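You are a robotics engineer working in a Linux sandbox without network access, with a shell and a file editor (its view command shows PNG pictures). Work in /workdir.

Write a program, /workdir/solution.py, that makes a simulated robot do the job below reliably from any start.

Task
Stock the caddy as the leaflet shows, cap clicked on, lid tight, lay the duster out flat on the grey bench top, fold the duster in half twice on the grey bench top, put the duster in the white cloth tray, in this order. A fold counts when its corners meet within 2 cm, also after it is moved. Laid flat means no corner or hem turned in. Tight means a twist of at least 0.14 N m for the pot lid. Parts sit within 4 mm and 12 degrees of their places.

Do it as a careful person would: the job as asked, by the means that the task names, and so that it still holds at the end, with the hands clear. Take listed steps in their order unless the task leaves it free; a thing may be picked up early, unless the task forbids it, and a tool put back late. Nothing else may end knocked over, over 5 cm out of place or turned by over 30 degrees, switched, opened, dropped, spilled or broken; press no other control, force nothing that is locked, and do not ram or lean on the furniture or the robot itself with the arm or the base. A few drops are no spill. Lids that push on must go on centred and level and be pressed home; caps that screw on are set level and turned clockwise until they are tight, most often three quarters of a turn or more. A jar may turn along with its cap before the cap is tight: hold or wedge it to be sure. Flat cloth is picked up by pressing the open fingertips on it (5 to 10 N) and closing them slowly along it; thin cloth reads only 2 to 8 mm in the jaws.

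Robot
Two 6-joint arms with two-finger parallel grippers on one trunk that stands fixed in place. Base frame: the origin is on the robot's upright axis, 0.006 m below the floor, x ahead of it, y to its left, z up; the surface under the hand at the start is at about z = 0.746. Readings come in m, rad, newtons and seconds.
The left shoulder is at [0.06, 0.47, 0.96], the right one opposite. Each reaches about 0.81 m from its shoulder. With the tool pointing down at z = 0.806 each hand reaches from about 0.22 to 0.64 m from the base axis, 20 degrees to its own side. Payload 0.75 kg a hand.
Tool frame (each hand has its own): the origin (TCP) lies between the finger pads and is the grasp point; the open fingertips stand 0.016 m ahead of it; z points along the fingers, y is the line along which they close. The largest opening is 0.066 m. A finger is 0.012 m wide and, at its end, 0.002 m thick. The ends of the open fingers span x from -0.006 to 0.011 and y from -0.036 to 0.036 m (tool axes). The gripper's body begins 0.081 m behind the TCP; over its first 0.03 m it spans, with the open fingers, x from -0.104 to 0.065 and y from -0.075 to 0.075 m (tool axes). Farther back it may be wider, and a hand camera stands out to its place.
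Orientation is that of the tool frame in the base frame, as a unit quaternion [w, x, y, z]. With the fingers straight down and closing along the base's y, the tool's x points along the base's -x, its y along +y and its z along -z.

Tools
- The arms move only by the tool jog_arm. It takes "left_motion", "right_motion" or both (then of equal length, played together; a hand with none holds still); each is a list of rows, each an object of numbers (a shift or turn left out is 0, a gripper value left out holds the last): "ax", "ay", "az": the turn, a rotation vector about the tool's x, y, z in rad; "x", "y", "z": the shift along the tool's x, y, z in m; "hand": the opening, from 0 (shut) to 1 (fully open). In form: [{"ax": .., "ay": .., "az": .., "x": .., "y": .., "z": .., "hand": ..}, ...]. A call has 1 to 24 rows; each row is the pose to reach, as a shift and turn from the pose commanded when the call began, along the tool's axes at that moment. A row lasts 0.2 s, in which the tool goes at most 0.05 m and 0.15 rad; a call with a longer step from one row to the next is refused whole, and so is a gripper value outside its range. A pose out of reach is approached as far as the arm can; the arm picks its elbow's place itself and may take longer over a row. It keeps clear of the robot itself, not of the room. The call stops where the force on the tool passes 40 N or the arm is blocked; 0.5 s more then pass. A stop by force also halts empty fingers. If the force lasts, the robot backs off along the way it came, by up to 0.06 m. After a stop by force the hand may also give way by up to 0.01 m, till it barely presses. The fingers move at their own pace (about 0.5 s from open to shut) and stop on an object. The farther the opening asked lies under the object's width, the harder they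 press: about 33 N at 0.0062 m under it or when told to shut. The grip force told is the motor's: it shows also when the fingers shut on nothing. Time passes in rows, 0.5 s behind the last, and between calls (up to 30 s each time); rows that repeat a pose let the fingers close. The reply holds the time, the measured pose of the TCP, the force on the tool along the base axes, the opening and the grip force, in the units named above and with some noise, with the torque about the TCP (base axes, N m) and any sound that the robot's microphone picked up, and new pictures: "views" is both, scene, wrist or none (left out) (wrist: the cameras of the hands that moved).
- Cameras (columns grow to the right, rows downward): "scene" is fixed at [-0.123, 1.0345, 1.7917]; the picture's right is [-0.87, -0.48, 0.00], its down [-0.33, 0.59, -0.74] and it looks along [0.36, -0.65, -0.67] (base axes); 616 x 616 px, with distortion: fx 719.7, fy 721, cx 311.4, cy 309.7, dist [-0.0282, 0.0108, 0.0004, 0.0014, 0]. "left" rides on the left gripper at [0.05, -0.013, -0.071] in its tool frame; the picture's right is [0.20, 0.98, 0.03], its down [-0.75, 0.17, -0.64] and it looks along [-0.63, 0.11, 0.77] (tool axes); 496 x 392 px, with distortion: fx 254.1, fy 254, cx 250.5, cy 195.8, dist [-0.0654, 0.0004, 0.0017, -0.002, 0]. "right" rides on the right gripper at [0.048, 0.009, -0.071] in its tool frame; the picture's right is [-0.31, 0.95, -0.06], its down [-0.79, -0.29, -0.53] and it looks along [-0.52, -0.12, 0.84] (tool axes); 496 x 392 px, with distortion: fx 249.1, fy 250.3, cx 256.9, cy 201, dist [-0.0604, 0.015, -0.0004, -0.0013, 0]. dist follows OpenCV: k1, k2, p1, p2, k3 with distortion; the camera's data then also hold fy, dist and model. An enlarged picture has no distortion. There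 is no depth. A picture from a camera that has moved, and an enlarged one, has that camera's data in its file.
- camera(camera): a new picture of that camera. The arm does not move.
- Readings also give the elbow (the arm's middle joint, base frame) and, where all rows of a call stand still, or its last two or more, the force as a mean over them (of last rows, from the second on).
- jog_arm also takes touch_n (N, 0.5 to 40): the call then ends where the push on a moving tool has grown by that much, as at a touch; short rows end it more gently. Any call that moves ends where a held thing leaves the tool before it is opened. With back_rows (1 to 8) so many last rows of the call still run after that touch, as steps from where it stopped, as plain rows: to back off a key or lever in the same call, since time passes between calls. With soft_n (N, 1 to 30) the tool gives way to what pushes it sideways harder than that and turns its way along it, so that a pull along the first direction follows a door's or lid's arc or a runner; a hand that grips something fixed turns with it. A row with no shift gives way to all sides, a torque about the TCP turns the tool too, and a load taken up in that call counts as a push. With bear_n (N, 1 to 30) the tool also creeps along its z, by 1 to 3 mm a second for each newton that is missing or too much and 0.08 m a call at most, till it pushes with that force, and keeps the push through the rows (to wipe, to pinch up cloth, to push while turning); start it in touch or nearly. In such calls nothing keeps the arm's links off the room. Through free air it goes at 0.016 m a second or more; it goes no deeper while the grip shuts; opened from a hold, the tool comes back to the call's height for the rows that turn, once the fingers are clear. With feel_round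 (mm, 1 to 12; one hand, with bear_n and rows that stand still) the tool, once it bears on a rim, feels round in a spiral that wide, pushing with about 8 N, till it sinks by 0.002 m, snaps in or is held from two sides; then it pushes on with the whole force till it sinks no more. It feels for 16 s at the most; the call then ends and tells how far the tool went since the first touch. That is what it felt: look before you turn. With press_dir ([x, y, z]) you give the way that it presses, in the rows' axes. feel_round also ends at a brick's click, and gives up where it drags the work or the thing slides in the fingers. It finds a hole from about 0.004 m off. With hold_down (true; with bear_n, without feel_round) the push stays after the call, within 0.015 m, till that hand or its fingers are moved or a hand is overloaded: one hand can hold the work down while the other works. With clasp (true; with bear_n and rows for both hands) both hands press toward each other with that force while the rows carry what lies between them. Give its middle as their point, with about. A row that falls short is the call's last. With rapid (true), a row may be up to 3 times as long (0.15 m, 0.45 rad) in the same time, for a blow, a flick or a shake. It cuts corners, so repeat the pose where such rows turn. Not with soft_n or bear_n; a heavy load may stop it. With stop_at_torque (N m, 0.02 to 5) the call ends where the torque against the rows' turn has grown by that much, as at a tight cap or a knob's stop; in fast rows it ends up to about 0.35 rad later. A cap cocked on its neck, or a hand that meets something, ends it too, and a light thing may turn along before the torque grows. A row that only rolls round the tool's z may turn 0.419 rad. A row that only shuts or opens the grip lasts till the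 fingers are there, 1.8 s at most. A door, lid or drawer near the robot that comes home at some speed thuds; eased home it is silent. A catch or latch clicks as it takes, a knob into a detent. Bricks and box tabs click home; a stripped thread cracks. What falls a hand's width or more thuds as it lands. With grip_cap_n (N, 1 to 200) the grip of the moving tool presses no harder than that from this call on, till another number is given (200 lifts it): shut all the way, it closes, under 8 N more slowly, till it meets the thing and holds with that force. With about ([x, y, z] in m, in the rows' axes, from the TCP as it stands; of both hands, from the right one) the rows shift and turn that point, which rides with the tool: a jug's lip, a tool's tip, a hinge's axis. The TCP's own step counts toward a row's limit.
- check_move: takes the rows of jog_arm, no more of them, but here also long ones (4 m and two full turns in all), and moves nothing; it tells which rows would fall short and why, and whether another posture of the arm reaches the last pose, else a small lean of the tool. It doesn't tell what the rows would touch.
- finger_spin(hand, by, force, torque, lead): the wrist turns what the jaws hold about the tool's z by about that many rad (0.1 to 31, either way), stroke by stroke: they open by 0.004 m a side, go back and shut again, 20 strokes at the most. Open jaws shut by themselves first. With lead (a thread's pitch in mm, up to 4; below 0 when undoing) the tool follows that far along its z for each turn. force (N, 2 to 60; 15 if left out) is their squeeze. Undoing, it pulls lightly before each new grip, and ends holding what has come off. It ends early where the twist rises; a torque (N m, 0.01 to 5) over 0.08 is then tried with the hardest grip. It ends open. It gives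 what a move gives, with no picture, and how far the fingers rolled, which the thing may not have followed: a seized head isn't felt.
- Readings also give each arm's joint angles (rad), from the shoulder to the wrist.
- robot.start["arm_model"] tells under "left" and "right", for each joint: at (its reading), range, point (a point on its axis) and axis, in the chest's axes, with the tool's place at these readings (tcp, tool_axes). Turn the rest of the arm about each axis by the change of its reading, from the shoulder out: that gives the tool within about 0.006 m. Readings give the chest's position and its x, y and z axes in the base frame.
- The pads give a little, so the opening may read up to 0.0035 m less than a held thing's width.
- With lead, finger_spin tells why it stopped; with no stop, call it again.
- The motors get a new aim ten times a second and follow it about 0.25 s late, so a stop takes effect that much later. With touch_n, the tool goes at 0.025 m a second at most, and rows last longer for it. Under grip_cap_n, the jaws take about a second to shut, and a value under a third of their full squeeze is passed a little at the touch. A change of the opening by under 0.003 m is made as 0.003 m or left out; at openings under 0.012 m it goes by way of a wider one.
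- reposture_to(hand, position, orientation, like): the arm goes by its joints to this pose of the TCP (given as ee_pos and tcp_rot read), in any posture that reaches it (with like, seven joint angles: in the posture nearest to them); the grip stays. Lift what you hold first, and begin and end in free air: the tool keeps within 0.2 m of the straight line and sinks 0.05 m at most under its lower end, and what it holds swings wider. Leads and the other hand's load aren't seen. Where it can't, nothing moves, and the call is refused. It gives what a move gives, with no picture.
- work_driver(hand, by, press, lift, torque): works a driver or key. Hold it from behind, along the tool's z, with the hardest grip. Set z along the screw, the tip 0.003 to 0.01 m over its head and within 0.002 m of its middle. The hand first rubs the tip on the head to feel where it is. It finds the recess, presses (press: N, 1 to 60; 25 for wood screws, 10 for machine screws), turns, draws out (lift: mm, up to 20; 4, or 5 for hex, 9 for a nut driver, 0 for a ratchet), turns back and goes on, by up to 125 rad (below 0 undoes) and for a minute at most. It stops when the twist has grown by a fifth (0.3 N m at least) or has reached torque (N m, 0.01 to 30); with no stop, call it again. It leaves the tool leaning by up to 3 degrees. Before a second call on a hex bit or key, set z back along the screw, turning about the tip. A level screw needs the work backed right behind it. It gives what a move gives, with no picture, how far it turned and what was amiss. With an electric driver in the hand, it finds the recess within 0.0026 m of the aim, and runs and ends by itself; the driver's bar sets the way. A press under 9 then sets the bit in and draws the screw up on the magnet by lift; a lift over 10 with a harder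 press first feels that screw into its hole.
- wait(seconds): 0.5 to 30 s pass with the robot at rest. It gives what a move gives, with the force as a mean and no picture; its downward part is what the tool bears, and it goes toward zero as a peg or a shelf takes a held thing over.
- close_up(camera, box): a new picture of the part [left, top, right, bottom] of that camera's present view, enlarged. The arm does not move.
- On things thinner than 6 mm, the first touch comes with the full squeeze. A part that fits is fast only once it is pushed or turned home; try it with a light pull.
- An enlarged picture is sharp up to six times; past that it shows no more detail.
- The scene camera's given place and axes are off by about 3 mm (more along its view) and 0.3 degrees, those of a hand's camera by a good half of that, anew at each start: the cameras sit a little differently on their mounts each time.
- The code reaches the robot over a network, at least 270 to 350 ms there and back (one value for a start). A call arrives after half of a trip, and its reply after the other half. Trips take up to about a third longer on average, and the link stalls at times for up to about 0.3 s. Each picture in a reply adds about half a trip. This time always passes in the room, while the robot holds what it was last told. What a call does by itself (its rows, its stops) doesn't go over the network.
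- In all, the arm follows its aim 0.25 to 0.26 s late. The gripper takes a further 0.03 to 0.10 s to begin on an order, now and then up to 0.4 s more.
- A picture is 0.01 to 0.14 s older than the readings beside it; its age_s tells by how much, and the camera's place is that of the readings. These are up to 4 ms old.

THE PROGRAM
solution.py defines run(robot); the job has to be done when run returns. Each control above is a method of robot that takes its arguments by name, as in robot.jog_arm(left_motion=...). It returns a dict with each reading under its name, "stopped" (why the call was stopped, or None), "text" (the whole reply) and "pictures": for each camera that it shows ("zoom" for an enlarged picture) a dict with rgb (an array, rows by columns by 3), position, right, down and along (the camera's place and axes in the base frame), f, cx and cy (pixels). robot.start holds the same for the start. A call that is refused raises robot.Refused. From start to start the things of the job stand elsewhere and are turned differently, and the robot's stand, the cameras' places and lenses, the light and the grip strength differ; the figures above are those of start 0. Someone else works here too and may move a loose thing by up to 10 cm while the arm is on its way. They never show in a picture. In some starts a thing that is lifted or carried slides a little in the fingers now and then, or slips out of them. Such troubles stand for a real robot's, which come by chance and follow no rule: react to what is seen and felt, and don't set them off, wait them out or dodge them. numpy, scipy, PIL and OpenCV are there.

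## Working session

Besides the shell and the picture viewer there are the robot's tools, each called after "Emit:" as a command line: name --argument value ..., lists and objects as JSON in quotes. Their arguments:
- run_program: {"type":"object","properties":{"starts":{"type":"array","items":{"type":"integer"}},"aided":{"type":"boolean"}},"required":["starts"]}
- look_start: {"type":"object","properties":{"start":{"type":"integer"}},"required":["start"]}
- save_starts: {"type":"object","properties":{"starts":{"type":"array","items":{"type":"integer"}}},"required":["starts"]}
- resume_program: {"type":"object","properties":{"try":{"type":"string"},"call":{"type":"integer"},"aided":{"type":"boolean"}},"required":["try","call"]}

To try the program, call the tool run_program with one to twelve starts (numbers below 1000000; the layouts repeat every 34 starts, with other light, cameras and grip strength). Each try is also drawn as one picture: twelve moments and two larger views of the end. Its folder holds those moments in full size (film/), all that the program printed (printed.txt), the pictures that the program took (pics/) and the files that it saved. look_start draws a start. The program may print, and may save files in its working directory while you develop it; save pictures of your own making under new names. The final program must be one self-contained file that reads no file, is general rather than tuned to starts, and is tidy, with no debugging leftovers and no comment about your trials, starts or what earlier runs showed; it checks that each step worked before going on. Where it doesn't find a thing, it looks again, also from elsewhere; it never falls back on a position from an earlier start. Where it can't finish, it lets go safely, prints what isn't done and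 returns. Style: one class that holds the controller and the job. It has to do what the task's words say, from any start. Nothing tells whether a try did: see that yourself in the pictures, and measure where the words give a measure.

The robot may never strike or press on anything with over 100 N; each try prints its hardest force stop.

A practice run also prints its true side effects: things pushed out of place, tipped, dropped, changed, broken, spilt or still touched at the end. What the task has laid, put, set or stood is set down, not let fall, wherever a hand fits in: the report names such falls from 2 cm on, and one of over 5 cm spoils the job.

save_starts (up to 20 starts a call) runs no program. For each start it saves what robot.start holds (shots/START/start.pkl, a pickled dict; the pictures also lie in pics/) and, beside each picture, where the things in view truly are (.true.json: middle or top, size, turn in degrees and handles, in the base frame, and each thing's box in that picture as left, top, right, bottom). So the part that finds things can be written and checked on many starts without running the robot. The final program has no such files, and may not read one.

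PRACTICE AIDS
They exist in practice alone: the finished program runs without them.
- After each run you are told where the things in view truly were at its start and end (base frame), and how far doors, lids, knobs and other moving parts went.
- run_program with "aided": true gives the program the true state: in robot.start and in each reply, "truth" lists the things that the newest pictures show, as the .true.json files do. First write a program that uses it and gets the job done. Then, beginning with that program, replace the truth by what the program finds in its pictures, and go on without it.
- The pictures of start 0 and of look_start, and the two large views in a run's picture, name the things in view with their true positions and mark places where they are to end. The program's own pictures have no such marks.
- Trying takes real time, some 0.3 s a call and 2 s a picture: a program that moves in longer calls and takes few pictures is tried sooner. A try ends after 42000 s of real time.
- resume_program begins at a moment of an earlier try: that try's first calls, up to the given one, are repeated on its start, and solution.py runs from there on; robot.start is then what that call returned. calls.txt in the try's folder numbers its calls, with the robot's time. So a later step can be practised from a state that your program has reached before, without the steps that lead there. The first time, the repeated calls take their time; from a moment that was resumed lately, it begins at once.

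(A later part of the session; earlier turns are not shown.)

```bash
cd /workdir && export PYTHONPATH=$PYTHONPATH:. && python tmp/tuck2.py '147_*'; bash tmp/n.sh '147_*' 'FAILED|SWIVEL|STOP' 130; python tmp/gap2.py '147_*'
```

```text
147_start137 01(.8,.0)>97 23(.9,.8)>95 23(.8,.8)>100 23(.8,.9)#2:.0>99 30(.8,.9)>99 23(.8,.0)>100 23(.9,.8)>101 01*(.9,.1)>96 23(1.0,.6)>100 23(1.0,.8)>100 30(.8,.9)>100 23(.6,.7)>99 30(.7,.9)>99 30(.9,.8)>100
147_start147 01(.8,.3)>80 23*(.1,.6)>98 12(.9,.8)>100 23(.8,.5)>100 23(.9,.8)>101 30(.7,.9)>95 01(.3,.8)>100 12(.8,.9)>98 23(.9,.5)>101
147_start167 01(.7,.0)>98 23(.8,.9)>98 01(.8,.9)>100 23(.7,.8)#2:.3>58 10(.8,.8)>100
147_start203 13*(.0,.0)>61 13*(.0,.0)#3:.3>66 12*(.2,.2)#2:.5>75 2*3*(.4,.4)#3:2.6>68 0*1(.1,.5)>82 23(.7,.5)>98 30(.8,.9)>97 30(.8,.7)>101 23(.5,.6)>94 01(.5,.9)>77 23*(.7,.1)#2:1.1>84 0*1*(.0,.6)>83 23(.9,.7)>82 0*1*(.7,.1)>89
147_start211 01(.6,.0)#2:.1>86 30(.8,.7)>93 30(.9,.8)#2:.4>95 2*3*(.8,.9)#9:.0>88 1*2(.4,.7)#2:.2>92 30(.8,.8)>100 30(.7,.9)>93 1*2*(.9,.9)#10:.0>100
== 147_start137
[488 883.2] SWIVEL 0.3 [0.04 0. ] 0.11
[568 1028.0] SWIVEL 0.3 [ 0.04 -0.04] 0.11
[652 1185.7] SWIVEL 0.0 [0. 0.04] 0.11
[696 1268.5] SWIVEL 0.0 [0.04 0. ] 0.11
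[706 1286.9] SWIVEL -0.3 [0. 0.] 0.11
[820 1498.0] SWIVEL 0.0 [0.04 0. ] 0.11
[901 1651.2] SWIVEL 0.0 [0.04 0. ] 0.11
[1217 2242.8] FAILED fold_duster the duster is not folded
[1265 2327.3] FAILED fold_duster the duster does not lie flat
[1271 2333.4] FAILED fold_duster the duster does not lie flat
[1277 2339.6] FAILED fold_duster the duster does not lie flat
== 147_start138
[641 1179.1] SWIVEL 1.6226 [0. 0.04] 0.11
== 147_start139
[577 1110.8] SWIVEL 1.5032 [-0.01 0.03] 0.11
[738 1427.4] FAILED return_caddy something is in the hand's way
[753 1451.4] FAILED return_caddy something is in the hand's way
== 147_start147
[401 781.8] FAILED ('stone',) the stone is not in its place
[625 1222.9] FAILED fold_duster stopped in row 6 (right hand): the held thing left the tool; the commanded pose is now the measure
[780 1532.5] SWIVEL 1.6793 [-0.03 -0.02] 0.11
== 147_start150
[617 1094.6] SWIVEL 1.5539 [-0.02 -0.02] 0.11
== 147_start154
[387 710.4] FAILED ('stone',) the stone is not where it was
[584 1093.2] SWIVEL 1.6249 [-0. -0.02] 0.09
== 147_start167
[586 1125.0] SWIVEL 0.8829 [-0.01 -0.05] 0.11
[596 1146.6] SWIVEL 0.6211 [-0. -0.] 0.11
[718 1393.1] SWIVEL 0.9025 [-0.01 -0.05] 0.11
[728 1414.7] SWIVEL 0.6297 [ 0. -0.] 0.11
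== 147_start201
[190 346.8] FAILED tighten_lid there is no room to turn the lid
[390 746.6] FAILED ('stone',) the jaws missed the stone
[569 1094.5] SWIVEL 1.0009 [-0.01 -0.04] 0.11
[579 1116.5] SWIVEL 0.6847 [-0. 0.] 0.11
== 147_start203
[377 750.4] FAILED ('stone',) something is in the hand's way
[394 778.2] FAILED ('stone',) the stone was not found
[451 897.8] FAILED ('stone',) the stone is not in its place
[860 1713.8] SWIVEL -1.4186 [-0. 0.02] 0.11
[895 1785.5] FAILED fold_duster stopped in row 13 (right hand): the force on the tool passed its limit at 55 N (the readings are f
[903 1798.6] SWIVEL 0.0 [ 0. -0.04] 0.11
[956 1894.0] FAILED fold_duster stopped in row 17 (right hand): the force on the tool passed its limit at 46 N (the readings are f
[1118 2210.4] FAILED fold_duster the duster slipped out of the fingers
[1270 2500.9] SWIVEL 0.6 [ 0. -0.08] 0.11
[1280 2524.4] SWIVEL 0.0 [ 0. -0.04] 0.11
== 147_start205
[70 118.4] FAILED ('can',) stopped in row 6 (left hand): the held thing left the tool; the commanded pose is now the measured one
[551 1045.1] SWIVEL 1.5616 [ 0.01 -0.08] 0.11
== 147_start209
[497 927.4] SWIVEL -1.5661 [-0.02 0. ] 0.11
[558 1043.0] SWIVEL 1.4664 [-0.01 -0.01] 0.11
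== 147_start211
[692 1311.7] SWIVEL -1.5631 [-0.02 -0. ] 0.11
[753 1431.2] SWIVEL 1.4938 [0. 0.05] 0.09
147_start138    1, -3, 0   0,  0, 7   3, -1, 9  2D   4 3D  11 |   1, -3, 1   2,  0, 5  -9,  3,10  2D  13 3D  16
147_start139    9, -8, 2   6,-11, 7  17,-21, 2  2D  27 3D  27 |   8, -7, 1   7, -9, 4   2, -8, 5  2D  12 3D  12
147_start147    0, -3,18  -4,  3, 2  -8,  3, 2  2D  10 3D  19 | -13,  5,10  -8,  3, 0  -8,  4, 2  2D  15 3D  18
147_start150   -6,  8, 0  11, -6,13  -3,  6,14  2D  23 3D  27 | -10,  9, 0 -12,  0,13  -1,  9, 5  2D  15 3D  18
147_start154    0,  0, 1   5,  3, 3   9,  1, 7  2D  10 3D  13 |   1,  0, 1   6,  2, 3  -5,  4, 5  2D  12 3D  13
147_start167    0,  6, 0   1, -1, 4   3, -4, 5  2D  11 3D  13 |   0,  5, 1   0, -4, 6  -3,  0, 6  2D   9 3D  11
147_start201    0, -2, 2   0,  0, 7   2, -1,10  2D   3 3D  10 |   1, -3, 1   2, -1, 6  -8,  2, 8  2D  11 3D  13
147_start205    0,  0, 2   5,  1, 0  13, -1, 7  2D  13 3D  15 |   1,  0, 2  11,  0, 0   4,  3, 9  2D  12 3D  12
147_start209   -2, -1, 1   7,  2, 0   9,  0,11  2D  13 3D  17 |  -1,  0, 1   9,  0, 3  -4,  2,14  2D  14 3D  17
147_start211    1,  2, 1   3, -1, 8   6, -5,21  2D   9 3D  24 |   3,  1, 2   8,  0, 4  -3,  1,11  2D  11 3D  13
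[[0.4, -0.2, 3.1], [3.8, -1.1, 5.8], [5.4, -2.4, 9.5]] [[3.7, 4.8, 5.0], [4.3, 4.6, 3.9], [7.1, 7.2, 5.5]]
[[-0.8, 0.4, 2.0], [2.7, -1.0, 4.4], [-3.7, 2.4, 7.5]] [[6.3, 4.9, 2.7], [7.3, 3.3, 3.5], [4.4, 4.3, 3.4]]
[[-1.2, 0.6, -1.1], [-1.0, 0.1, -1.4], [-9.1, 4.8, -2.0]] [[4.3, 2.7, 2.4], [7.9, 2.6, 2.0], [5.5, 3.2, 4.3]]
```

```bash
cd /workdir && export PYTHONPATH=$PYTHONPATH:. && grep -E 'cloth area|LAY|SWIVEL|PULL' runs/147_start137/notes.txt | cut -c1-165; python tmp/looks.py 147_start137 3 31
```

```text
[412 742.9] cloth area 0.298 sides [166. 170. 190. 183.] dent 43 | (0.29, 55) [[468, -11, 1], [476, -126, 18], [622, -86, 1], [596, 37, 1]] ('GAP', [136, 152, 116, 1
[412 742.9] PULL left [ 0.47 -0.01] [-0.15  0.18] False
[421 763.6] cloth area 0.467 sides [219. 213. 218. 247.] dent 21 | (0.47, 48) [[337, 169, 1], [370, -34, 11], [570, -29, 1], [575, 105, 1]] ('GAP', [246, 200, 205, 1
[421 763.6] PULL right [ 0.38 -0.02] [-0.05 -0.1 ] False
[430 783.3] cloth area 0.548 sides [238. 220. 217. 247.] dent 19 | (0.54, 44) [[316, 111, 1], [324, -128, 1], [564, -39, 1], [563, 120, 1]] ('GAP', [247, 255, 239, 1
[448 813.2] LAY 0.272 False
[458 832.2] cloth area 0.967 sides [351. 266. 356. 272.] dent 18 | (0.96, 23) [[296, 209, 1], [292, -134, 1], [542, -151, 1], [544, 202, 1]] 
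[477 863.1] LAY 0.272 True
[488 883.2] cloth area 0.949 sides [353. 261. 342. 277.] dent 25 | (0.94, 20) [[267, 176, 1], [341, -145, 1], [549, -150, 1], [534, 196, 1]] 
[488 883.2] SWIVEL 0.3 [0.04 0.  ] 0.11
[498 901.0] cloth area 0.958 sides [349. 261. 352. 277.] dent 24 | (0.95, 14) [[263, 133, 1], [417, -156, 1], [630, -109, 6], [516, 218, 1]] 
[518 934.2] LAY 0.272 True
[532 961.5] cloth area 1.004 sides [356. 276. 358. 275.] dent 26 | (1.0, 13) [[268, 201, 1], [316, -128, 1], [553, -149, 2], [539, 205, 3]] 
[551 993.0] LAY 0.272 True
[568 1028.0] cloth area 0.989 sides [356. 266. 357. 277.] dent 25 | (0.98, 13) [[281, 213, 1], [318, -121, 1], [550, -140, 4], [550, 207, 2]] 
[568 1028.0] SWIVEL 0.3 [ 0.04 -0.04] 0.11
[578 1045.4] cloth area 0.986 sides [356. 270. 354. 275.] dent 28 | (0.97, 11) [[276, 135, 1], [397, -173, 1], [628, -133, 4], [533, 201, 3]] 
[599 1082.6] LAY 0.354 True
[616 1116.0] cloth area 0.99 sides [343. 278. 366. 276.] dent 26 | (0.97, 19) [[238, -152, 11], [566, -87, 1], [572, 150, 3], [244, 106, 1]] 
[636 1150.3] LAY 0.272 True
[652 1185.7] cloth area 1.001 sides [354. 279. 357. 273.] dent 26 | (0.98, 12) [[547, -151, 8], [495, 174, 1], [262, 197, 2], [279, -156, 4]] 
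[652 1185.7] SWIVEL 0.0 [0.   0.04] 0.11
[662 1204.7] cloth area 0.997 sides [352. 277. 357. 275.] dent 25 | (0.98, 11) [[547, -114, 8], [494, 209, 2], [259, 231, 2], [283, -121, 4]] 
[680 1235.2] LAY 0.272 True
[696 1268.5] cloth area 1.006 sides [355. 278. 359. 275.] dent 25 | (0.99, 11) [[539, -172, 7], [517, 157, 1], [282, 196, 2], [274, -156, 4]] 
[696 1268.5] SWIVEL 0.0 [0.04 0.  ] 0.11
[706 1286.9] cloth area 0.985 sides [347. 279. 353. 274.] dent 26 | (0.97, 12) [[566, -174, 8], [544, 150, 2], [313, 190, 2], [305, -156, 4]] 
[706 1286.9] SWIVEL -0.3 [0. 0.] 0.11
[716 1304.5] cloth area 0.988 sides [348. 277. 357. 273.] dent 25 | (0.97, 12) [[516, -204, 8], [578, 121, 1], [365, 215, 2], [272, -122, 4]] 
[735 1336.2] LAY 0.272 True
[752 1371.2] cloth area 0.955 sides [354. 269. 355. 267.] dent 42 | (0.94, 16) [[544, -169, 1], [515, 137, 1], [296, 205, 2], [294, -147, 4]] 
[770 1401.1] LAY 0.272 True
[786 1434.5] cloth area 0.996 sides [354. 275. 358. 275.] dent 30 | (0.98, 13) [[540, -172, 1], [511, 149, 1], [278, 196, 2], [273, -156, 4]] 
[804 1464.6] LAY 0.272 True
[820 1498.0] cloth area 0.997 sides [355. 275. 357. 276.] dent 30 | (0.99, 13) [[542, -168, 1], [507, 153, 1], [273, 196, 2], [276, -155, 4]] 
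[820 1498.0] SWIVEL 0.0 [0.04 0.  ] 0.11
[830 1515.9] cloth area 0.979 sides [349. 275. 353. 275.] dent 32 | (0.96, 17) [[568, -169, 1], [532, 146, 1], [306, 195, 2], [304, -152, 4]] 
[848 1546.8] LAY 0.354 True
[865 1580.6] cloth area 1.003 sides [356. 273. 359. 279.] dent 29 | (0.98, 14) [[253, -131, 2], [573, -99, 1], [614, 107, 1], [268, 143, 4]] 
[885 1615.4] LAY 0.272 True
[901 1651.2] cloth area 0.993 sides [353. 278. 360. 274.] dent 31 | (0.98, 13) [[556, -164, 2], [518, 158, 1], [314, 184, 1], [286, -155, 5]] 
[901 1651.2] SWIVEL 0.0 [0.04 0.  ] 0.11
[911 1669.7] cloth area 0.976 sides [348. 281. 353. 273.] dent 31 | (0.96, 16) [[585, -166, 2], [544, 148, 1], [346, 181, 1], [317, -154, 5]] 
[930 1702.7] LAY 0.354 True
[947 1737.2] cloth area 0.992 sides [354. 276. 356. 277.] dent 31 | (0.97, 14) [[262, -126, 1], [576, -96, 1], [610, 109, 1], [266, 143, 5]] 
[960 1759.1] LAY 0.354 True
[977 1790.6] cloth area 1.001 sides [355. 275. 357. 280.] dent 30 | (0.98, 14) [[258, -129, 1], [577, -95, 1], [610, 110, 1], [265, 141, 4]] 
[989 1811.0] LAY 0.354 True
[1006 1842.8] cloth area 0.997 sides [358. 274. 356. 279.] dent 32 | (0.98, 14) [[263, -134, 2], [579, -96, 1], [613, 107, 1], [268, 135, 4]] 
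[1021 1869.3] LAY 0.272 True
[1037 1905.1] cloth area 0.984 sides [354. 277. 359. 269.] dent 30 | (0.96, 14) [[555, -147, 2], [509, 172, 1], [305, 195, 1], [288, -151, 4]] 
[1061 1945.1] LAY 0.354 True
[1078 1976.7] cloth area 0.882 sides [352. 239. 360. 245.] dent 10 | (0.87, 16) [[456, -153, 1], [438, 192, 13], [226, 197, 10], [245, -153, 4]] 
[1100 2017.5] LAY 0.354 True
[1117 2051.0] cloth area 0.884 sides [351. 241. 352. 250.] dent 10 | (0.87, 17) [[252, -80, 1], [591, -72, 13], [597, 117, 1], [251, 139, 5]] 
[1137 2085.6] LAY 0.272 True
[1153 2121.9] cloth area 0.916 sides [357. 252. 358. 248.] dent 11 | (0.89, 21) [[281, 197, 1], [288, -125, 3], [524, -156, 1], [511, 193, 5]] 
[1167 2144.4] LAY 0.272 True
[1184 2179.3] cloth area 0.999 sides [359. 273. 355. 275.] dent 21 | (0.97, 12) [[272, 206, 2], [302, -128, 1], [541, -149, 1], [537, 203, 5]] 
[1203 2210.5] LAY 0.272 True
[1225 2254.1] cloth area 0.981 sides [359. 262. 352. 280.] dent 22 | (0.96, 15) [[281, 221, 3], [294, -119, 1], [501, -105, 1], [549, 211, 4]] 
[1249 2294.0] LAY 0.272 True
[1265 2327.3] cloth area 0.961 sides [348. 273. 359. 264.] dent 21 | (0.94, 16) [[324, 158, 1], [257, -147, 1], [484, -166, 1], [541, 148, 5]] 
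[1271 2333.4] cloth area 0.96 sides [348. 273. 359. 264.] dent 22 | (0.94, 16) [[324, 158, 1], [257, -147, 1], [484, -166, 1], [541, 148, 5]] 
[1277 2339.6] cloth area 0.958 sides [348. 273. 357. 264.] dent 22 | (0.94, 16) [[324, 158, 1], [257, -147, 1], [484, -166, 1], [541, 148, 5]] 
[1283 2345.7] cloth area 0.959 sides [348. 273. 359. 264.] dent 22 | (0.94, 16) [[324, 158, 1], [257, -147, 1], [484, -166, 1], [541, 148, 5]] 
35
```

View /workdir/tmp/o.png

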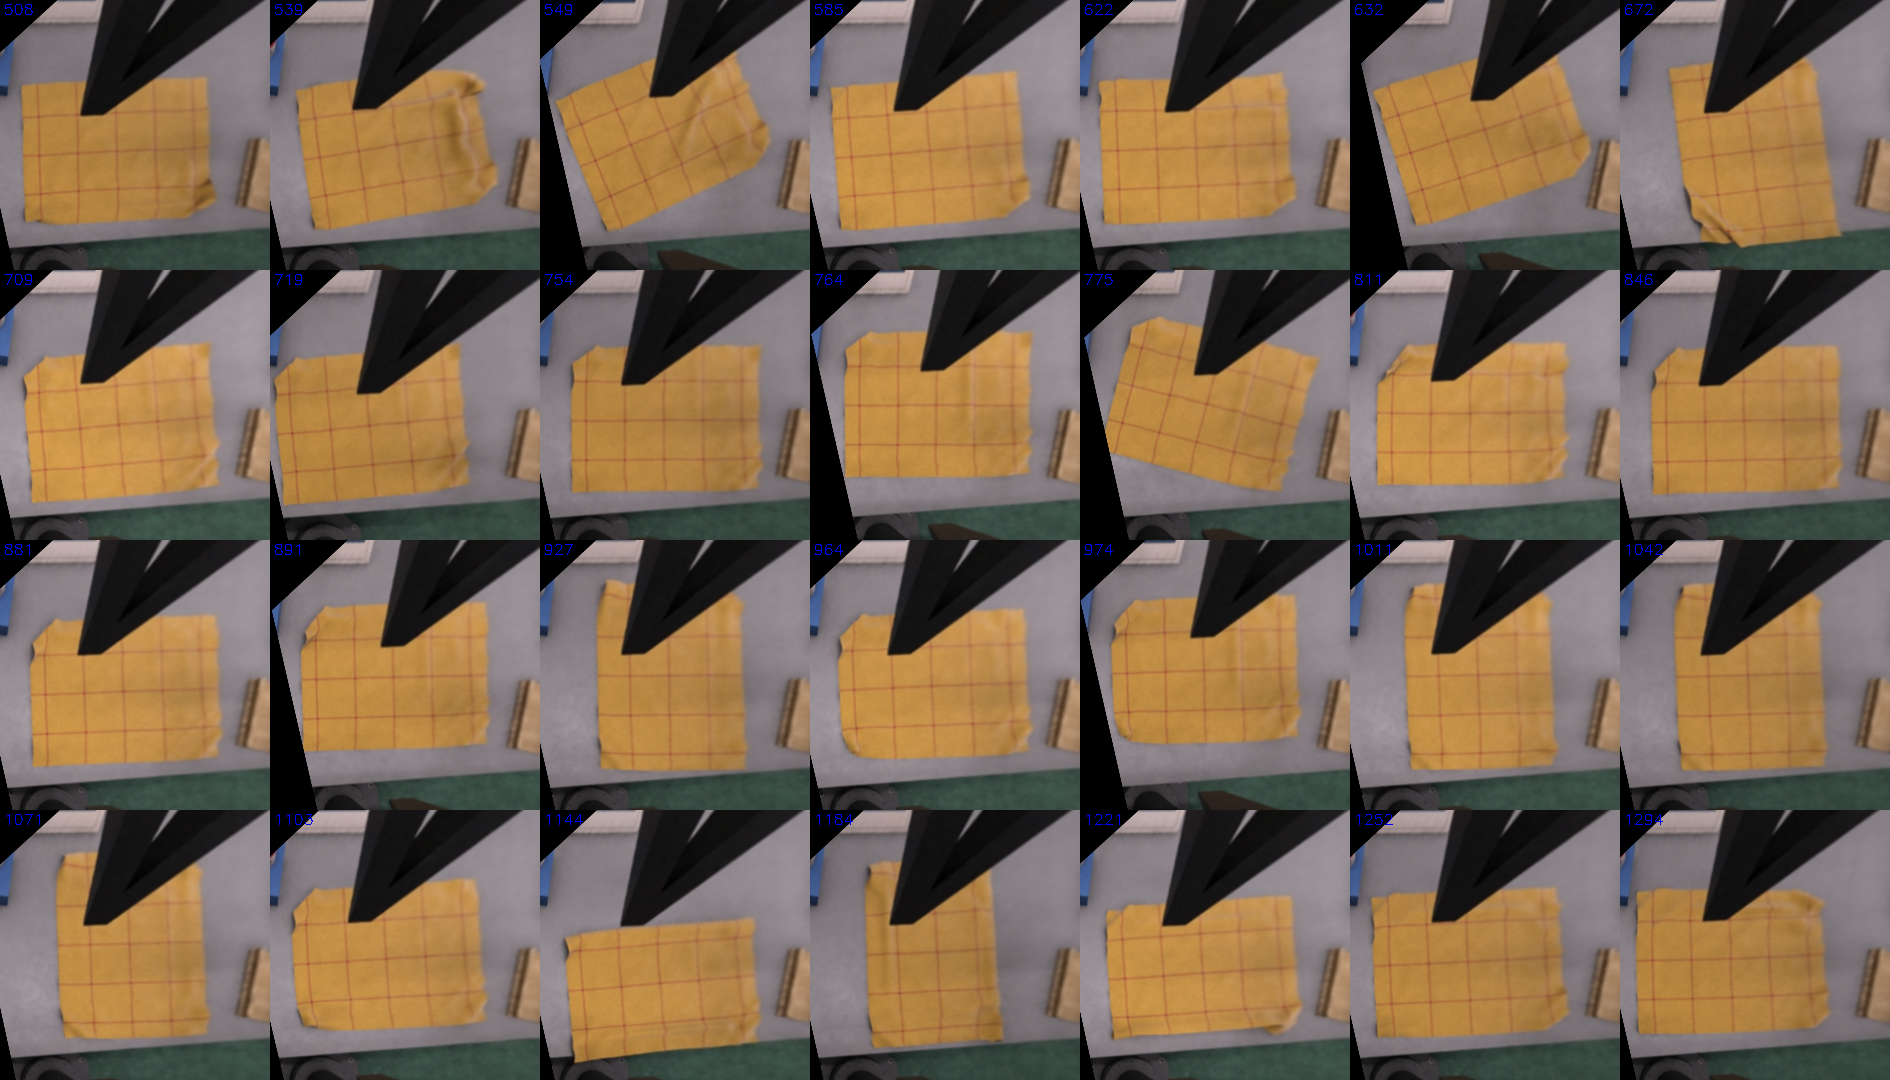

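```bash
cd /workdir && export PYTHONPATH=$PYTHONPATH:. && bash tmp/f.sh 147_start137 430 535 190; python dev/show.py play; cat dev/harness.py | head -120
```

```text
[430 783.3] cloth area 0.548 sides [238. 220. 217. 247.] dent 19 | (0.54, 44) [[316, 111, 1], [324, -128, 1], [564, -39, 1], [563, 120, 1]] ('GAP', [247, 255, 239, 159, 289, 344])
[430 783.3] hem 1.2465 [0.3 0.11] 0.7628 [ 0.32 -0.13] 0.0005
[430 783.3] grips -1 [0.3 0.11] [ 0.32 -0.13] [17, 17] True
[430 783.3] go 0.0 4 0.0157 0.0415
[432 788.0] aim left [-2.51 -4.81] 0.9898
[433 788.0] aim right [0.42 0.36] 1.0
[437 797.0] pinch left 0.04 4.5 0.0026 [-3.1 1.4 7.3] [-1.67 -3.88 4.86] [347.37 68.34] lean 0.42
[437 797.0] pinch right 0.04 4.5 0.0023 [-1. -0.8 1.5] [-0.13 1.05 4.46] [358.49 -79.83] lean 0.0
[438 797.0] SNAP pinched [[351, 85, 0], [368, -87, 1], [563, -42, 1], [558, 123, 1]] [0.0026, 0.0023] [4, 4]
[440 803.2] span 0.195 0.1954 [ 6.7 -3.7 1.1] [8.7 6. 2.9]
[441 804.6] span 0.21 0.21 [ 5.4 -3.4 0.5] [8.1 6. 3. ]
[442 806.2] span 0.225 0.2241 [ 6.1 -2.8 1.1] [10.1 5.5 3.7]
[443 807.6] span 0.24 0.2382 [ 5. -2.5 1.7] [6.9 3.5 1.9]
[444 809.0] span 0.255 0.2542 [ 4.8 -2.1 1.2] [8.1 4.7 3.8]
[445 810.4] span 0.27 0.2684 [ 6.8 -2.5 1.1] [7.6 3.5 2.1]
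[446 811.8] span 0.285 0.2793 [ 5.5 -3.2 0.3] [9.1 4.8 3.9]
[447 813.2] span 0.3 0.2842 [ 6.1 -5.2 0.7] [8. 6.5 2.6]
[448 813.2] SNAP hanging [[467, 173, 339], [472, -124, 347], [452, -111, 123], [478, 184, 122]] [0.0025, 0.0023] [357, 357]
[448 813.2] LAY 0.272 False
[451 818.1] SNAP flung [[465, 171, 123], [469, -122, 132], [595, -149, 1], [569, 203, 1]] [0.0025, 0.0024] [141, 142]
[453 824.1] SNAP down [[320, 183, 0], [328, -124, 1], [543, -158, 1], [543, 196, 1]] [0.0024, 0.0023] [5, 3]
[458 832.2] cloth area 0.967 sides [351. 266. 356. 272.] dent 18 | (0.96, 23) [[296, 209, 1], [292, -134, 1], [542, -151, 1], [544, 202, 1]] 
[458 832.2] hem 3.3099 [ 0.54 -0.15] 0.948 [0.54 0.2 ] 0.8276
[458 832.2] hem 2.4619 [0.54 0.2 ] 0.8276 [0.29 0.21] 0.7196
[458 832.2] hem 1.0765 [0.29 0.21] 0.7196 [ 0.3 -0.13] 0.0956
[458 832.2] hem 1.2631 [ 0.3 -0.13] 0.0956 [ 0.54 -0.15] 0.948
[458 832.2] grips 1 [ 0.54 -0.15] [0.54 0.2 ] [6, 3] True
[460 835.9] aim right [-0.61 -0.15] 1.0
[461 835.9] aim left [-1.43 -0.98] 1.0
[465 844.4] pinch right 0.04 4.5 0.0019 [3.9 2.8 0. ] [ 3.26 -2.18 2.77] [ 502.3 -106.69] lean 0.14
[465 844.4] pinch left 0.04 4.5 0.0022 [ 3.8 -2.1 -1.1] [-0.38 0.88 1.78] [502.29 155.66] lean 0.0
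[470 852.7] pinch right 0.051 6.0 0.0022 [ 5.2 4.3 -2.7] [ 0.05 -2.02 3.11] [491.89 -95.71] lean 0.14
[471 852.7] SNAP pinched [[295, 200, 3], [293, -142, 1], [495, -100, 1], [509, 165, 1]] [0.0022, 0.0022] [1, 3]
[473 859.0] span 0.2544 0.2543 [ 3.7 -2.8 1.9] [5. 3.8 1.7]
[474 860.4] span 0.2694 0.2684 [ 3.9 -2.2 1.5] [3.4 3.4 0. ]
[475 861.8] span 0.2844 0.2827 [ 3.5 -4.4 1.5] [3.2 4.1 1.2]
[476 863.1] span 0.2994 0.2919 [ 3.9 -5.8 1.1] [5.2 6.7 1.3]
[477 863.1] SNAP hanging [[341, 187, 122], [326, -139, 152], [350, -105, 361], [345, 167, 357]] [0.0019, 0.0022] [365, 367]
[477 863.1] LAY 0.272 True
[480 867.8] SNAP flung [[248, 189, 1], [299, -126, 1], [387, -101, 135], [380, 166, 125]] [0.0019, 0.0022] [133, 139]
[483 875.4] SNAP down [[269, 176, 1], [339, -143, 1], [523, -119, 1], [511, 174, 1]] [0.0019, 0.0022] [3, 10]
[488 883.2] cloth area 0.949 sides [353. 261. 342. 277.] dent 25 | (0.94, 20) [[267, 176, 1], [341, -145, 1], [549, -150, 1], [534, 196, 1]] 
[488 883.2] hem 1.7694 [ 0.55 -0.15] 0.5654 [0.53 0.19] 0.7627
[488 883.2] hem 2.7162 [0.53 0.19] 0.7627 [0.27 0.17] 0.7273
[488 883.2] hem 1.1583 [0.27 0.17] 0.7273 [ 0.34 -0.17] 0.0821
[488 883.2] grips -1 [0.53 0.19] [0.27 0.17] [5, 0] False
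[488 883.2] grips 1 [ 0.55 -0.15] [0.53 0.19] [5, 6] True
[488 883.2] grips -1 [0.53 0.19] [0.27 0.17] [5, 0] False
[488 883.2] grips -1 [0.56 0.19] [0.3 0.17] [2, 0] False
[488 883.2] grips -1 [0.57 0.16] [0.31 0.21] [3, 0] False
[488 883.2] grips -1 [0.6 0.16] [0.34 0.21] [2, 0] False
[488 883.2] grips -1 [0.51 0.22] [0.26 0.14] [6, 3] True
[488 883.2] grips -1 [0.51 0.22] [0.26 0.12] [8, 3] True
[488 883.2] SWIVEL 0.3 [0.04 0. ] 0.11
[490 889.5] aim left [-1.02 -0.99] 1.0
[491 889.5] aim right [-0.9 -0.34] 1.0
[498 901.0] cloth area 0.958 sides [349. 261. 352. 277.] dent 24 | (0.95, 14) [[263, 133, 1], [417, -156, 1], [630, -109, 6], [516, 218, 1]] 
[498 901.0] hem 2.9405 [ 0.63 -0.11] 0.8103 [0.51 0.22] 0.826
[498 901.0] hem 2.7384 [0.51 0.22] 0.826 [0.26 0.13] 0.8551
[498 901.0] hem 1.2873 [0.26 0.13] 0.8551 [ 0.42 -0.18] 0.0457
[498 901.0] hem 0.7423 [0.26 0.13] 0.8551 [ 0.37 -0.15] 0.0007
[498 901.0] grips 1 [ 0.63 -0.11] [0.51 0.22] [5, 4] True
[500 904.9] aim right [-0.74 1.22] 1.0
[501 904.9] aim left [-0.65 -1.73] 1.0
[505 913.4] pinch right 0.04 4.5 0.002 [ 6.5 2.4 -0.7] [ 5.41 -4.25 5.48] [580.82 -76.64] lean 0.56
[505 913.4] pinch left 0.04 4.5 0.0023 [ 6.9 -4.8 -1.1] [-0.62 0.27 2. ] [493.16 159.87] lean 0.0
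[510 921.9] pinch right 0.051 6.0 0.0086 [ 3.9 2.6 -2.4] [1.78 0.23 5.5 ] [567.49 -69.48] lean 0.56
[511 921.9] SNAP pinched [[264, 133, 1], [415, -159, 1], [579, -78, 1], [491, 175, 1]] [0.0023, 0.0086] [2, 5]
[513 928.6] span 0.2419 0.2421 [ 3.2 -2.5 2.2] [ 4. 1.9 -0.4]
[514 930.0] span 0.2569 0.2561 [ 4.4 -2.4 0.9] [2.7 2.4 1. ]
[515 931.4] span 0.2719 0.2702 [ 3.5 -2.7 2.4] [ 4.1 2.7 -0.1]
[516 932.8] span 0.2869 0.2859 [ 4.6 -3. 2.5] [ 1. -0.1 1.7]
[517 934.2] span 0.3019 0.2926 [ 4. -6. 1.2] [2.7 4.9 1.1]
[518 934.2] SNAP hanging [[339, 204, 119], [358, -131, 143], [356, -112, 356], [354, 172, 349]] [0.0022, 0.0085] [364, 367]
[518 934.2] LAY 0.272 True
[521 939.1] SNAP flung [[233, 209, -16], [243, -118, -13], [402, -108, 110], [404, 170, 100]] [0.0022, 0.0085] [115, 120]
[524 946.1] SNAP flung [[245, 209, 1], [267, -116, 1], [388, -107, 131], [387, 168, 118]] [0.0022, 0.0085] [133, 140]
[524 946.1] less hanging right 0.09 0.08 0.85 0.7286
[527 953.5] SNAP down [[268, 199, 1], [314, -128, 1], [524, -114, 3], [512, 186, 1]] [0.0022, 0.0084] [4, 13]
[532 961.5] cloth area 1.004 sides [356. 276. 358. 275.] dent 26 | (1.0, 13) [[268, 201, 1], [316, -128, 1], [553, -149, 2], [539, 205, 3]] 
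[532 961.5] hem 2.309 [ 0.55 -0.15] 0.8382 [0.54 0.2 ] 0.8623
[532 961.5] hem 2.3553 [0.54 0.2 ] 0.8623 [0.27 0.2 ] 0.6789
[532 961.5] hem 1.2905 [0.27 0.2 ] 0.6789 [ 0.28 -0.11] 0.0007
[532 961.5] hem 1.169 [ 0.31 -0.15] 0.0867 [ 0.55 -0.15] 0.8382
[532 961.5] grips -1 [0.54 0.2 ] [0.27 0.2 ] [2, 0] False
[532 961.5] grips 1 [ 0.55 -0.15] [0.54 0.2 ] [8, 3] True
[534 965.4] aim right [-0.54 0.37] 1.0
[535 965.4] aim left [-1.11 -0.98] 1.0

    def play(self, aims, widths=None, **options):
        """Send joint aims for one or both arms as rows; gives the last reply."""
        aims = {hand: np.clip(path, JOINT_LOW - JOINT_SPARE, JOINT_HIGH + JOINT_SPARE) for hand, path in aims.items()}
        count = max(len(path) for path in aims.values())
        frames = {hand: [forward(hand, q) for q in [self.aim[hand], *path] + [path[-1]] * (count - len(path))]
                  for hand, path in aims.items()}
        rows = {hand: [] for hand in aims}
        for i in range(count):
            steps = [six_of(inverse(path[i]) @ path[i + 1]) for path in frames.values()]
            longest = max(max(length(step[:3]) / 0.148, length(step[3:]) / 0.049) for step in steps)
            pieces = int(longest / (3 if options.get("rapid") else 1)) + 1
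            for hand, path in frames.items():
                opening = (widths or {}).get(hand)
                opening = opening if opening is None else np.broadcast_to(opening, count)[i]
                rows[hand] += [(between(path[i], path[i + 1], (k + 1) / pieces), opening) for k in range(pieces)]
        origin = {hand: path[0] for hand, path in frames.items()}
        total = len(next(iter(rows.values())))
        for chunk in np.array_split(np.arange(total), -(-total // 24)):
            motions = {}
            for hand in aims:
                motions[hand + "_motion"] = [self.row(inverse(origin[hand]) @ rows[hand][i][0], rows[hand][i][1])
                                             for i in chunk]
                origin[hand] = rows[hand][chunk[-1]][0]
            reply = self.call("jog_arm", **motions, **options)
            reply["whole"] = not reply["stopped"] and "out of reach" not in reply["text"]
            if not reply["whole"]:
                break
        for hand, path in aims.items():
            self.aim[hand] = np.array(path[-1])
            if not reply["whole"]:
                self.aim[hand], self.sag[hand], self.going[hand] = self.q[hand], GRAVITY_LAG, np.zeros(6)
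        return reply
import pickle, time, os, traceback
np.set_printoptions(suppress=True, linewidth=220, precision=2)
TRUE = dict(caddy='care caddy', can='spray can', pot='grease pot', oil='oil bottle', brush='wire brush', rod='brass rod', stone='polishing stone', cap='can cap', lid='pot lid', duster='duster', tray='white cloth tray', rest='tool rest', bench='grey bench top', leaflet='leaflet')
V = {}
class Dev(Job):
    def __init__(self, robot, state=None):
        self.log = []; self.n = 0; self.truth = {t['name']: t for t in robot.start.get('truth', [])}; self.t0 = time.time()
        if state is None: Job.__init__(self, robot)
        else:
            self.__dict__.update(pickle.load(open(state, 'rb'))); self.robot = robot; self.now.update(robot.start); self.__dict__.setdefault('going', {h: np.zeros(6) for h in HANDS}); self.__dict__.setdefault('lost', {}); self.__dict__.setdefault('refuted', []); self.__dict__.setdefault('folds', 0); self.clicked = False; self.__dict__.setdefault('pulls', 0); self.__dict__.setdefault('ply', 0.0018); self.__dict__.setdefault('turned_over', False); self.__dict__.setdefault('hangs', 0); self.__dict__.setdefault('repeats', 0); self.__dict__.setdefault('smoothed', []); self.__dict__.setdefault('random', np.random.default_rng(0)); self.stocker = 'left'; self.__dict__.setdefault('mishaps', 0); self.__dict__.setdefault('lid_turn', 0); self.__dict__.setdefault('caddy_home', self.place['caddy']); self.grey = {(c, z): self.grey.get((c, z), self.grey.get(c)).copy() for c in self.wide for z in (False, True)}
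    def call(self, control, **k):
        t = time.time(); aim = {h: self.aim[h].copy() for h in HANDS}
        r = Job.call(self, control, **k); self.n += 1
        self.truth.update({t['name']: t for t in r.get('truth', [])})
        e = dict(n=self.n, control=control, args=k, reply={a: b for a, b in r.items() if a != 'pictures'}, real=time.time() - t, aim=aim, tool={h: self.tool(h) for h in HANDS}, q=dict(self.q))
        if 'camera' in k: e['frame'] = self.camera_frame(k['camera']); e['grey'] = self.grey[k['camera'], control == 'close_up'].copy()
        self.log.append(e)
        extra = [l for l in r['text'].split('\n') if not l.startswith(('time', 'left_', 'right_', 'chest', 'left joints', 'right joints', 'stops so far', 'stopped in')) and 'stops so far' not in l and 'of its own' not in l and l.strip() not in ('', 'taken')]
        if extra or r['stopped']: self.note('   >>', control, r['stopped'], '|', ' / '.join(extra))
        return r
    def note(self, *a):
        with open('notes.txt', 'a') as f: print(f"[{self.n} {self.now.get('time')}]", *[round(float(x), 4) if isinstance(x, (float, np.floating)) else x for x in a], file=f)
    def mark(self, name):
        d = {k: v for k, v in self.__dict__.items() if k not in ('robot', 'log', 't0')}; d['now'] = {k: v for k, v in self.now.items() if k != 'pictures'}
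        pickle.dump(d, open(f'state_{self.n}_{name}.pkl', 'wb')); self.note('MARK', name, 'real', round(time.time() - self.t0), 'cpu', round(time.process_time()))
        V['looks'] = V.get('looks', 999) - (name == 'seen')
        if not V['looks']: raise KeyError('enough')
        if name == 'seen' and not self.folds and time.time() - self.t0 > V.get('limit', 1e9): raise KeyError('time')
    def true(self, name):
        t = self.truth.get(TRUE[name]) or self.truth.get('cloth tray' if name == 'tray' else '')
        return t
    def adopt_truth(self, names=('can','pot','oil','cap','lid','tray','rest','leaflet')):
        c = self.true('caddy'); self.off = self.place['caddy'][:3, 3] - (np.array(c['centre']) - [0, 0, .015])
        for n in names:
            t = self.truth.get('cloth tray') if n == 'tray' else self.true(n)
            if t is None: continue
            p = np.array(t['centre']) + self.off; p[2] = self.level; R = about_z(np.radians(t.get('yaw', 0)))
            if n == 'leaflet': p = p - R @ [0, .085, 0]
            self.place[n] = pose(R, p)
    def to_true(self):
        c = self.caddy0; return pose(about_z(np.radians(c[0]['yaw'])), np.array(c[0]['centre']) - [0, 0, .015]) @ inverse(c[1])
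    def miss(self, name, frame):
        if not hasattr(self, 'caddy0'): self.caddy0 = (self.true('caddy'), self.place['caddy'])
        t = self.truth.get('cloth tray') if name == 'tray' else self.true(name)
        if not t or not self.caddy0[0]: return ''
        c = np.array(t['centre']); mine = carry(self.to_true(), self.extent(name, frame).mean(0))
        return 'vs truth', ((mine - c) * 1000).round(1).tolist(), t.get('yaw'), t.get('tilt')
    def draw(self, view, outline, frame, tag):
        im = (view['image'] * 150).clip(0, 255).astype(np.uint8)[..., ::-1].copy()
        for o, f in zip(*((outline, frame) if isinstance(outline, list) else ([outline], [frame]))):
            for e in o(carry(inverse(f), view['eye'])):
                for p in project(view, carry(f, e[0])): cv2.circle(im, tuple(int(v) for v in np.clip(p, -9, 9999) + .5), 1, (255, 0, 255), -1)
        cv2.imwrite(f'fit_{self.n:03d}_{len(os.listdir(".")):03d}_{tag}.jpg', im)
    def cloth_note(self, views, rim, tag='cloth'):
        d = self.true('duster'); c = np.r_[(rim.min(0) + rim.max(0))[:2] / 2, self.level]; H = .26; cell = .0013
        g = level_grid(c, H, cell)[::-1, ::-1].transpose(1, 0, 2); ims = [sample(v['image'], project(v, g)) for v in views]; im = (np.where((g[..., 1:2] > c[1]), ims[0], ims[-1]) * 150).clip(0, 255).astype(np.uint8)[..., ::-1].copy()
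        P = lambda p: (int((H - p[1] + c[1]) / cell + .5), int((H - p[0] + c[0]) / cell + .5))
        for p in rim[::4]: im[min(P(p)[1], len(im) - 1), min(P(p)[0], len(im) - 1)] = (255, 0, 255)
        for t, b, a, s in rim_corners(rim): cv2.putText(im, f'{s:.1f}', P(t - .012 * (a + b)), 0, .35, (255, 255, 255))
        box = rim_box(rim); own = []
        if d:
            own = carry(inverse(self.to_true()), np.array(d['own_corners']))
            for i, p in enumerate(own): cv2.circle(im, P(p), 2, (255, 0, 0), -1); cv2.putText(im, str(i), P(p), 0, .4, (255, 0, 0))
            own = ((own - self.level * UP) * 1000).round().astype(int).tolist()
        cv2.putText(im, f'{os.getcwd()[-11:]} {self.n} {d and d.get("lies_open")}', (3, 14), 0, .45, (255, 255, 255))
        cv2.imwrite(f'fit_{self.n:03d}_{tag}.jpg', im)
        self.note(tag, 'area', round(ring_area(rim) / .0972, 3), 'sides', (length(np.roll(box, -1, 0) - box) * 1000).round(), 'dent', round(1000 * length(even_ring(box)[:, None] - rim).min(1).max()), '|', d and (d.get('lies_open'), round(1000 * (d['top_z'] - self.caddy0[0]['centre'][2] + .015))), own, own and d['lies_open'] < .6 and ('GAP', [int(length(np.array(own[a]) - own[b])) for a, b in ((0, 3), (1, 2), (0, 1), (2, 3), (0, 2), (1, 3))]) or '')
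    def own(self):
        d = self.true('duster')
        return d and ((carry(inverse(self.to_true()), np.array(d['own_corners'])) - self.level * UP) * 1000).round().astype(int).tolist()
    def in_tool(self, h):
        o = self.own()
        if o: p = carry(inverse(self.tips(h)), np.array(o) / 1000 + self.level * UP); return (p[length(p) < .08] * 1000).round().astype(int).tolist()
    def snap(self, tag, p, s=(.11, .11, .04)):
        if V.get('snap', 1): self.look('scene', p + box_corners(s)); self.note('   SNAP', tag, self.own(), [self.width(h) for h in HANDS], [int((self.tips(h)[2, 3] - self.level) * 1e3) for h in HANDS])
    def peek(self, h, *a):
        p, q = (carry(self.tool(k), hand_points(round(self.width(k), 3))) for k in HANDS)
        if V.get('snap', 1): self.look(h)
        self.note('   SNAP' if V.get('snap', 1) else '   peek', h, self.own(), self.width(h), round(length(p[:, None] - q).min() * 1000), self.force(h), *a)
    def done(self): pickle.dump(self.log, open('log.pkl', 'wb'))
def find_state(robot):
    import glob
    if not robot.start.get('time'): return None
    best = []
    for f in glob.glob('/workdir/runs/*/state_*.pkl'):
        if not any(k in f for k in globals().get('MARKS', ('stocked',))): continue
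        now = pickle.load(open(f, 'rb'))['now']
        best.append((abs(now['time'] - robot.start['time']) * .002 + sum(length(np.array(now[h + '_ee_pos']) - robot.start[h + '_ee_pos']) for h in HANDS), -os.path.getmtime(f), f))
    open('notes.txt', 'a').write(f'STATE {min(best)}\n')
    return min(best)[2]
def run(robot):
    job = Dev(robot, globals().get('STATE') or find_state(robot))
    try: experiment(job)
    except Exception: job.note(traceback.format_exc()); print(traceback.format_exc()[-200:])
    finally: job.done()
def next_variant():
    L = open('/workdir/tmp/queue.txt').read().strip().split('\n'); open('/workdir/tmp/queue.txt', 'w').write('\n'.join(L[1:] + L[:1]))
    open('notes.txt', 'a').write('VARIANT ' + L[0] + '\n'); return eval('dict(' + L[0] + ')')
def at_call(j, run, n):
    j.n = n
    for h in HANDS: j.q[h] = j.read_joints(h)
    j.aim = [e for e in pickle.load(open(f'/workdir/runs/{run}/log.pkl', 'rb')) if e['n'] == n + 1][0]['aim']
```

```bash
cd /workdir && export PYTHONPATH=$PYTHONPATH:. && python tmp/looks.py 147_start203 0 35; grep -E '\] (site|towed)' runs/147_start203/notes.txt | cut -c1-150
```

```text
41
[505 1014.0] site 2.0498 [ 0.02 -0.31  0.  ] [0.46 0.1  0.75] -0.3
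[512 1035.1] towed lid [ 0.02 -0.31  0.  ] [ -0.89 -12.05   1.64] [ 1.9  5.1 -1.7]
[522 1042.8] site 0.9411 [0. 0. 0.] [0.46 0.1  0.75] -0.3
```

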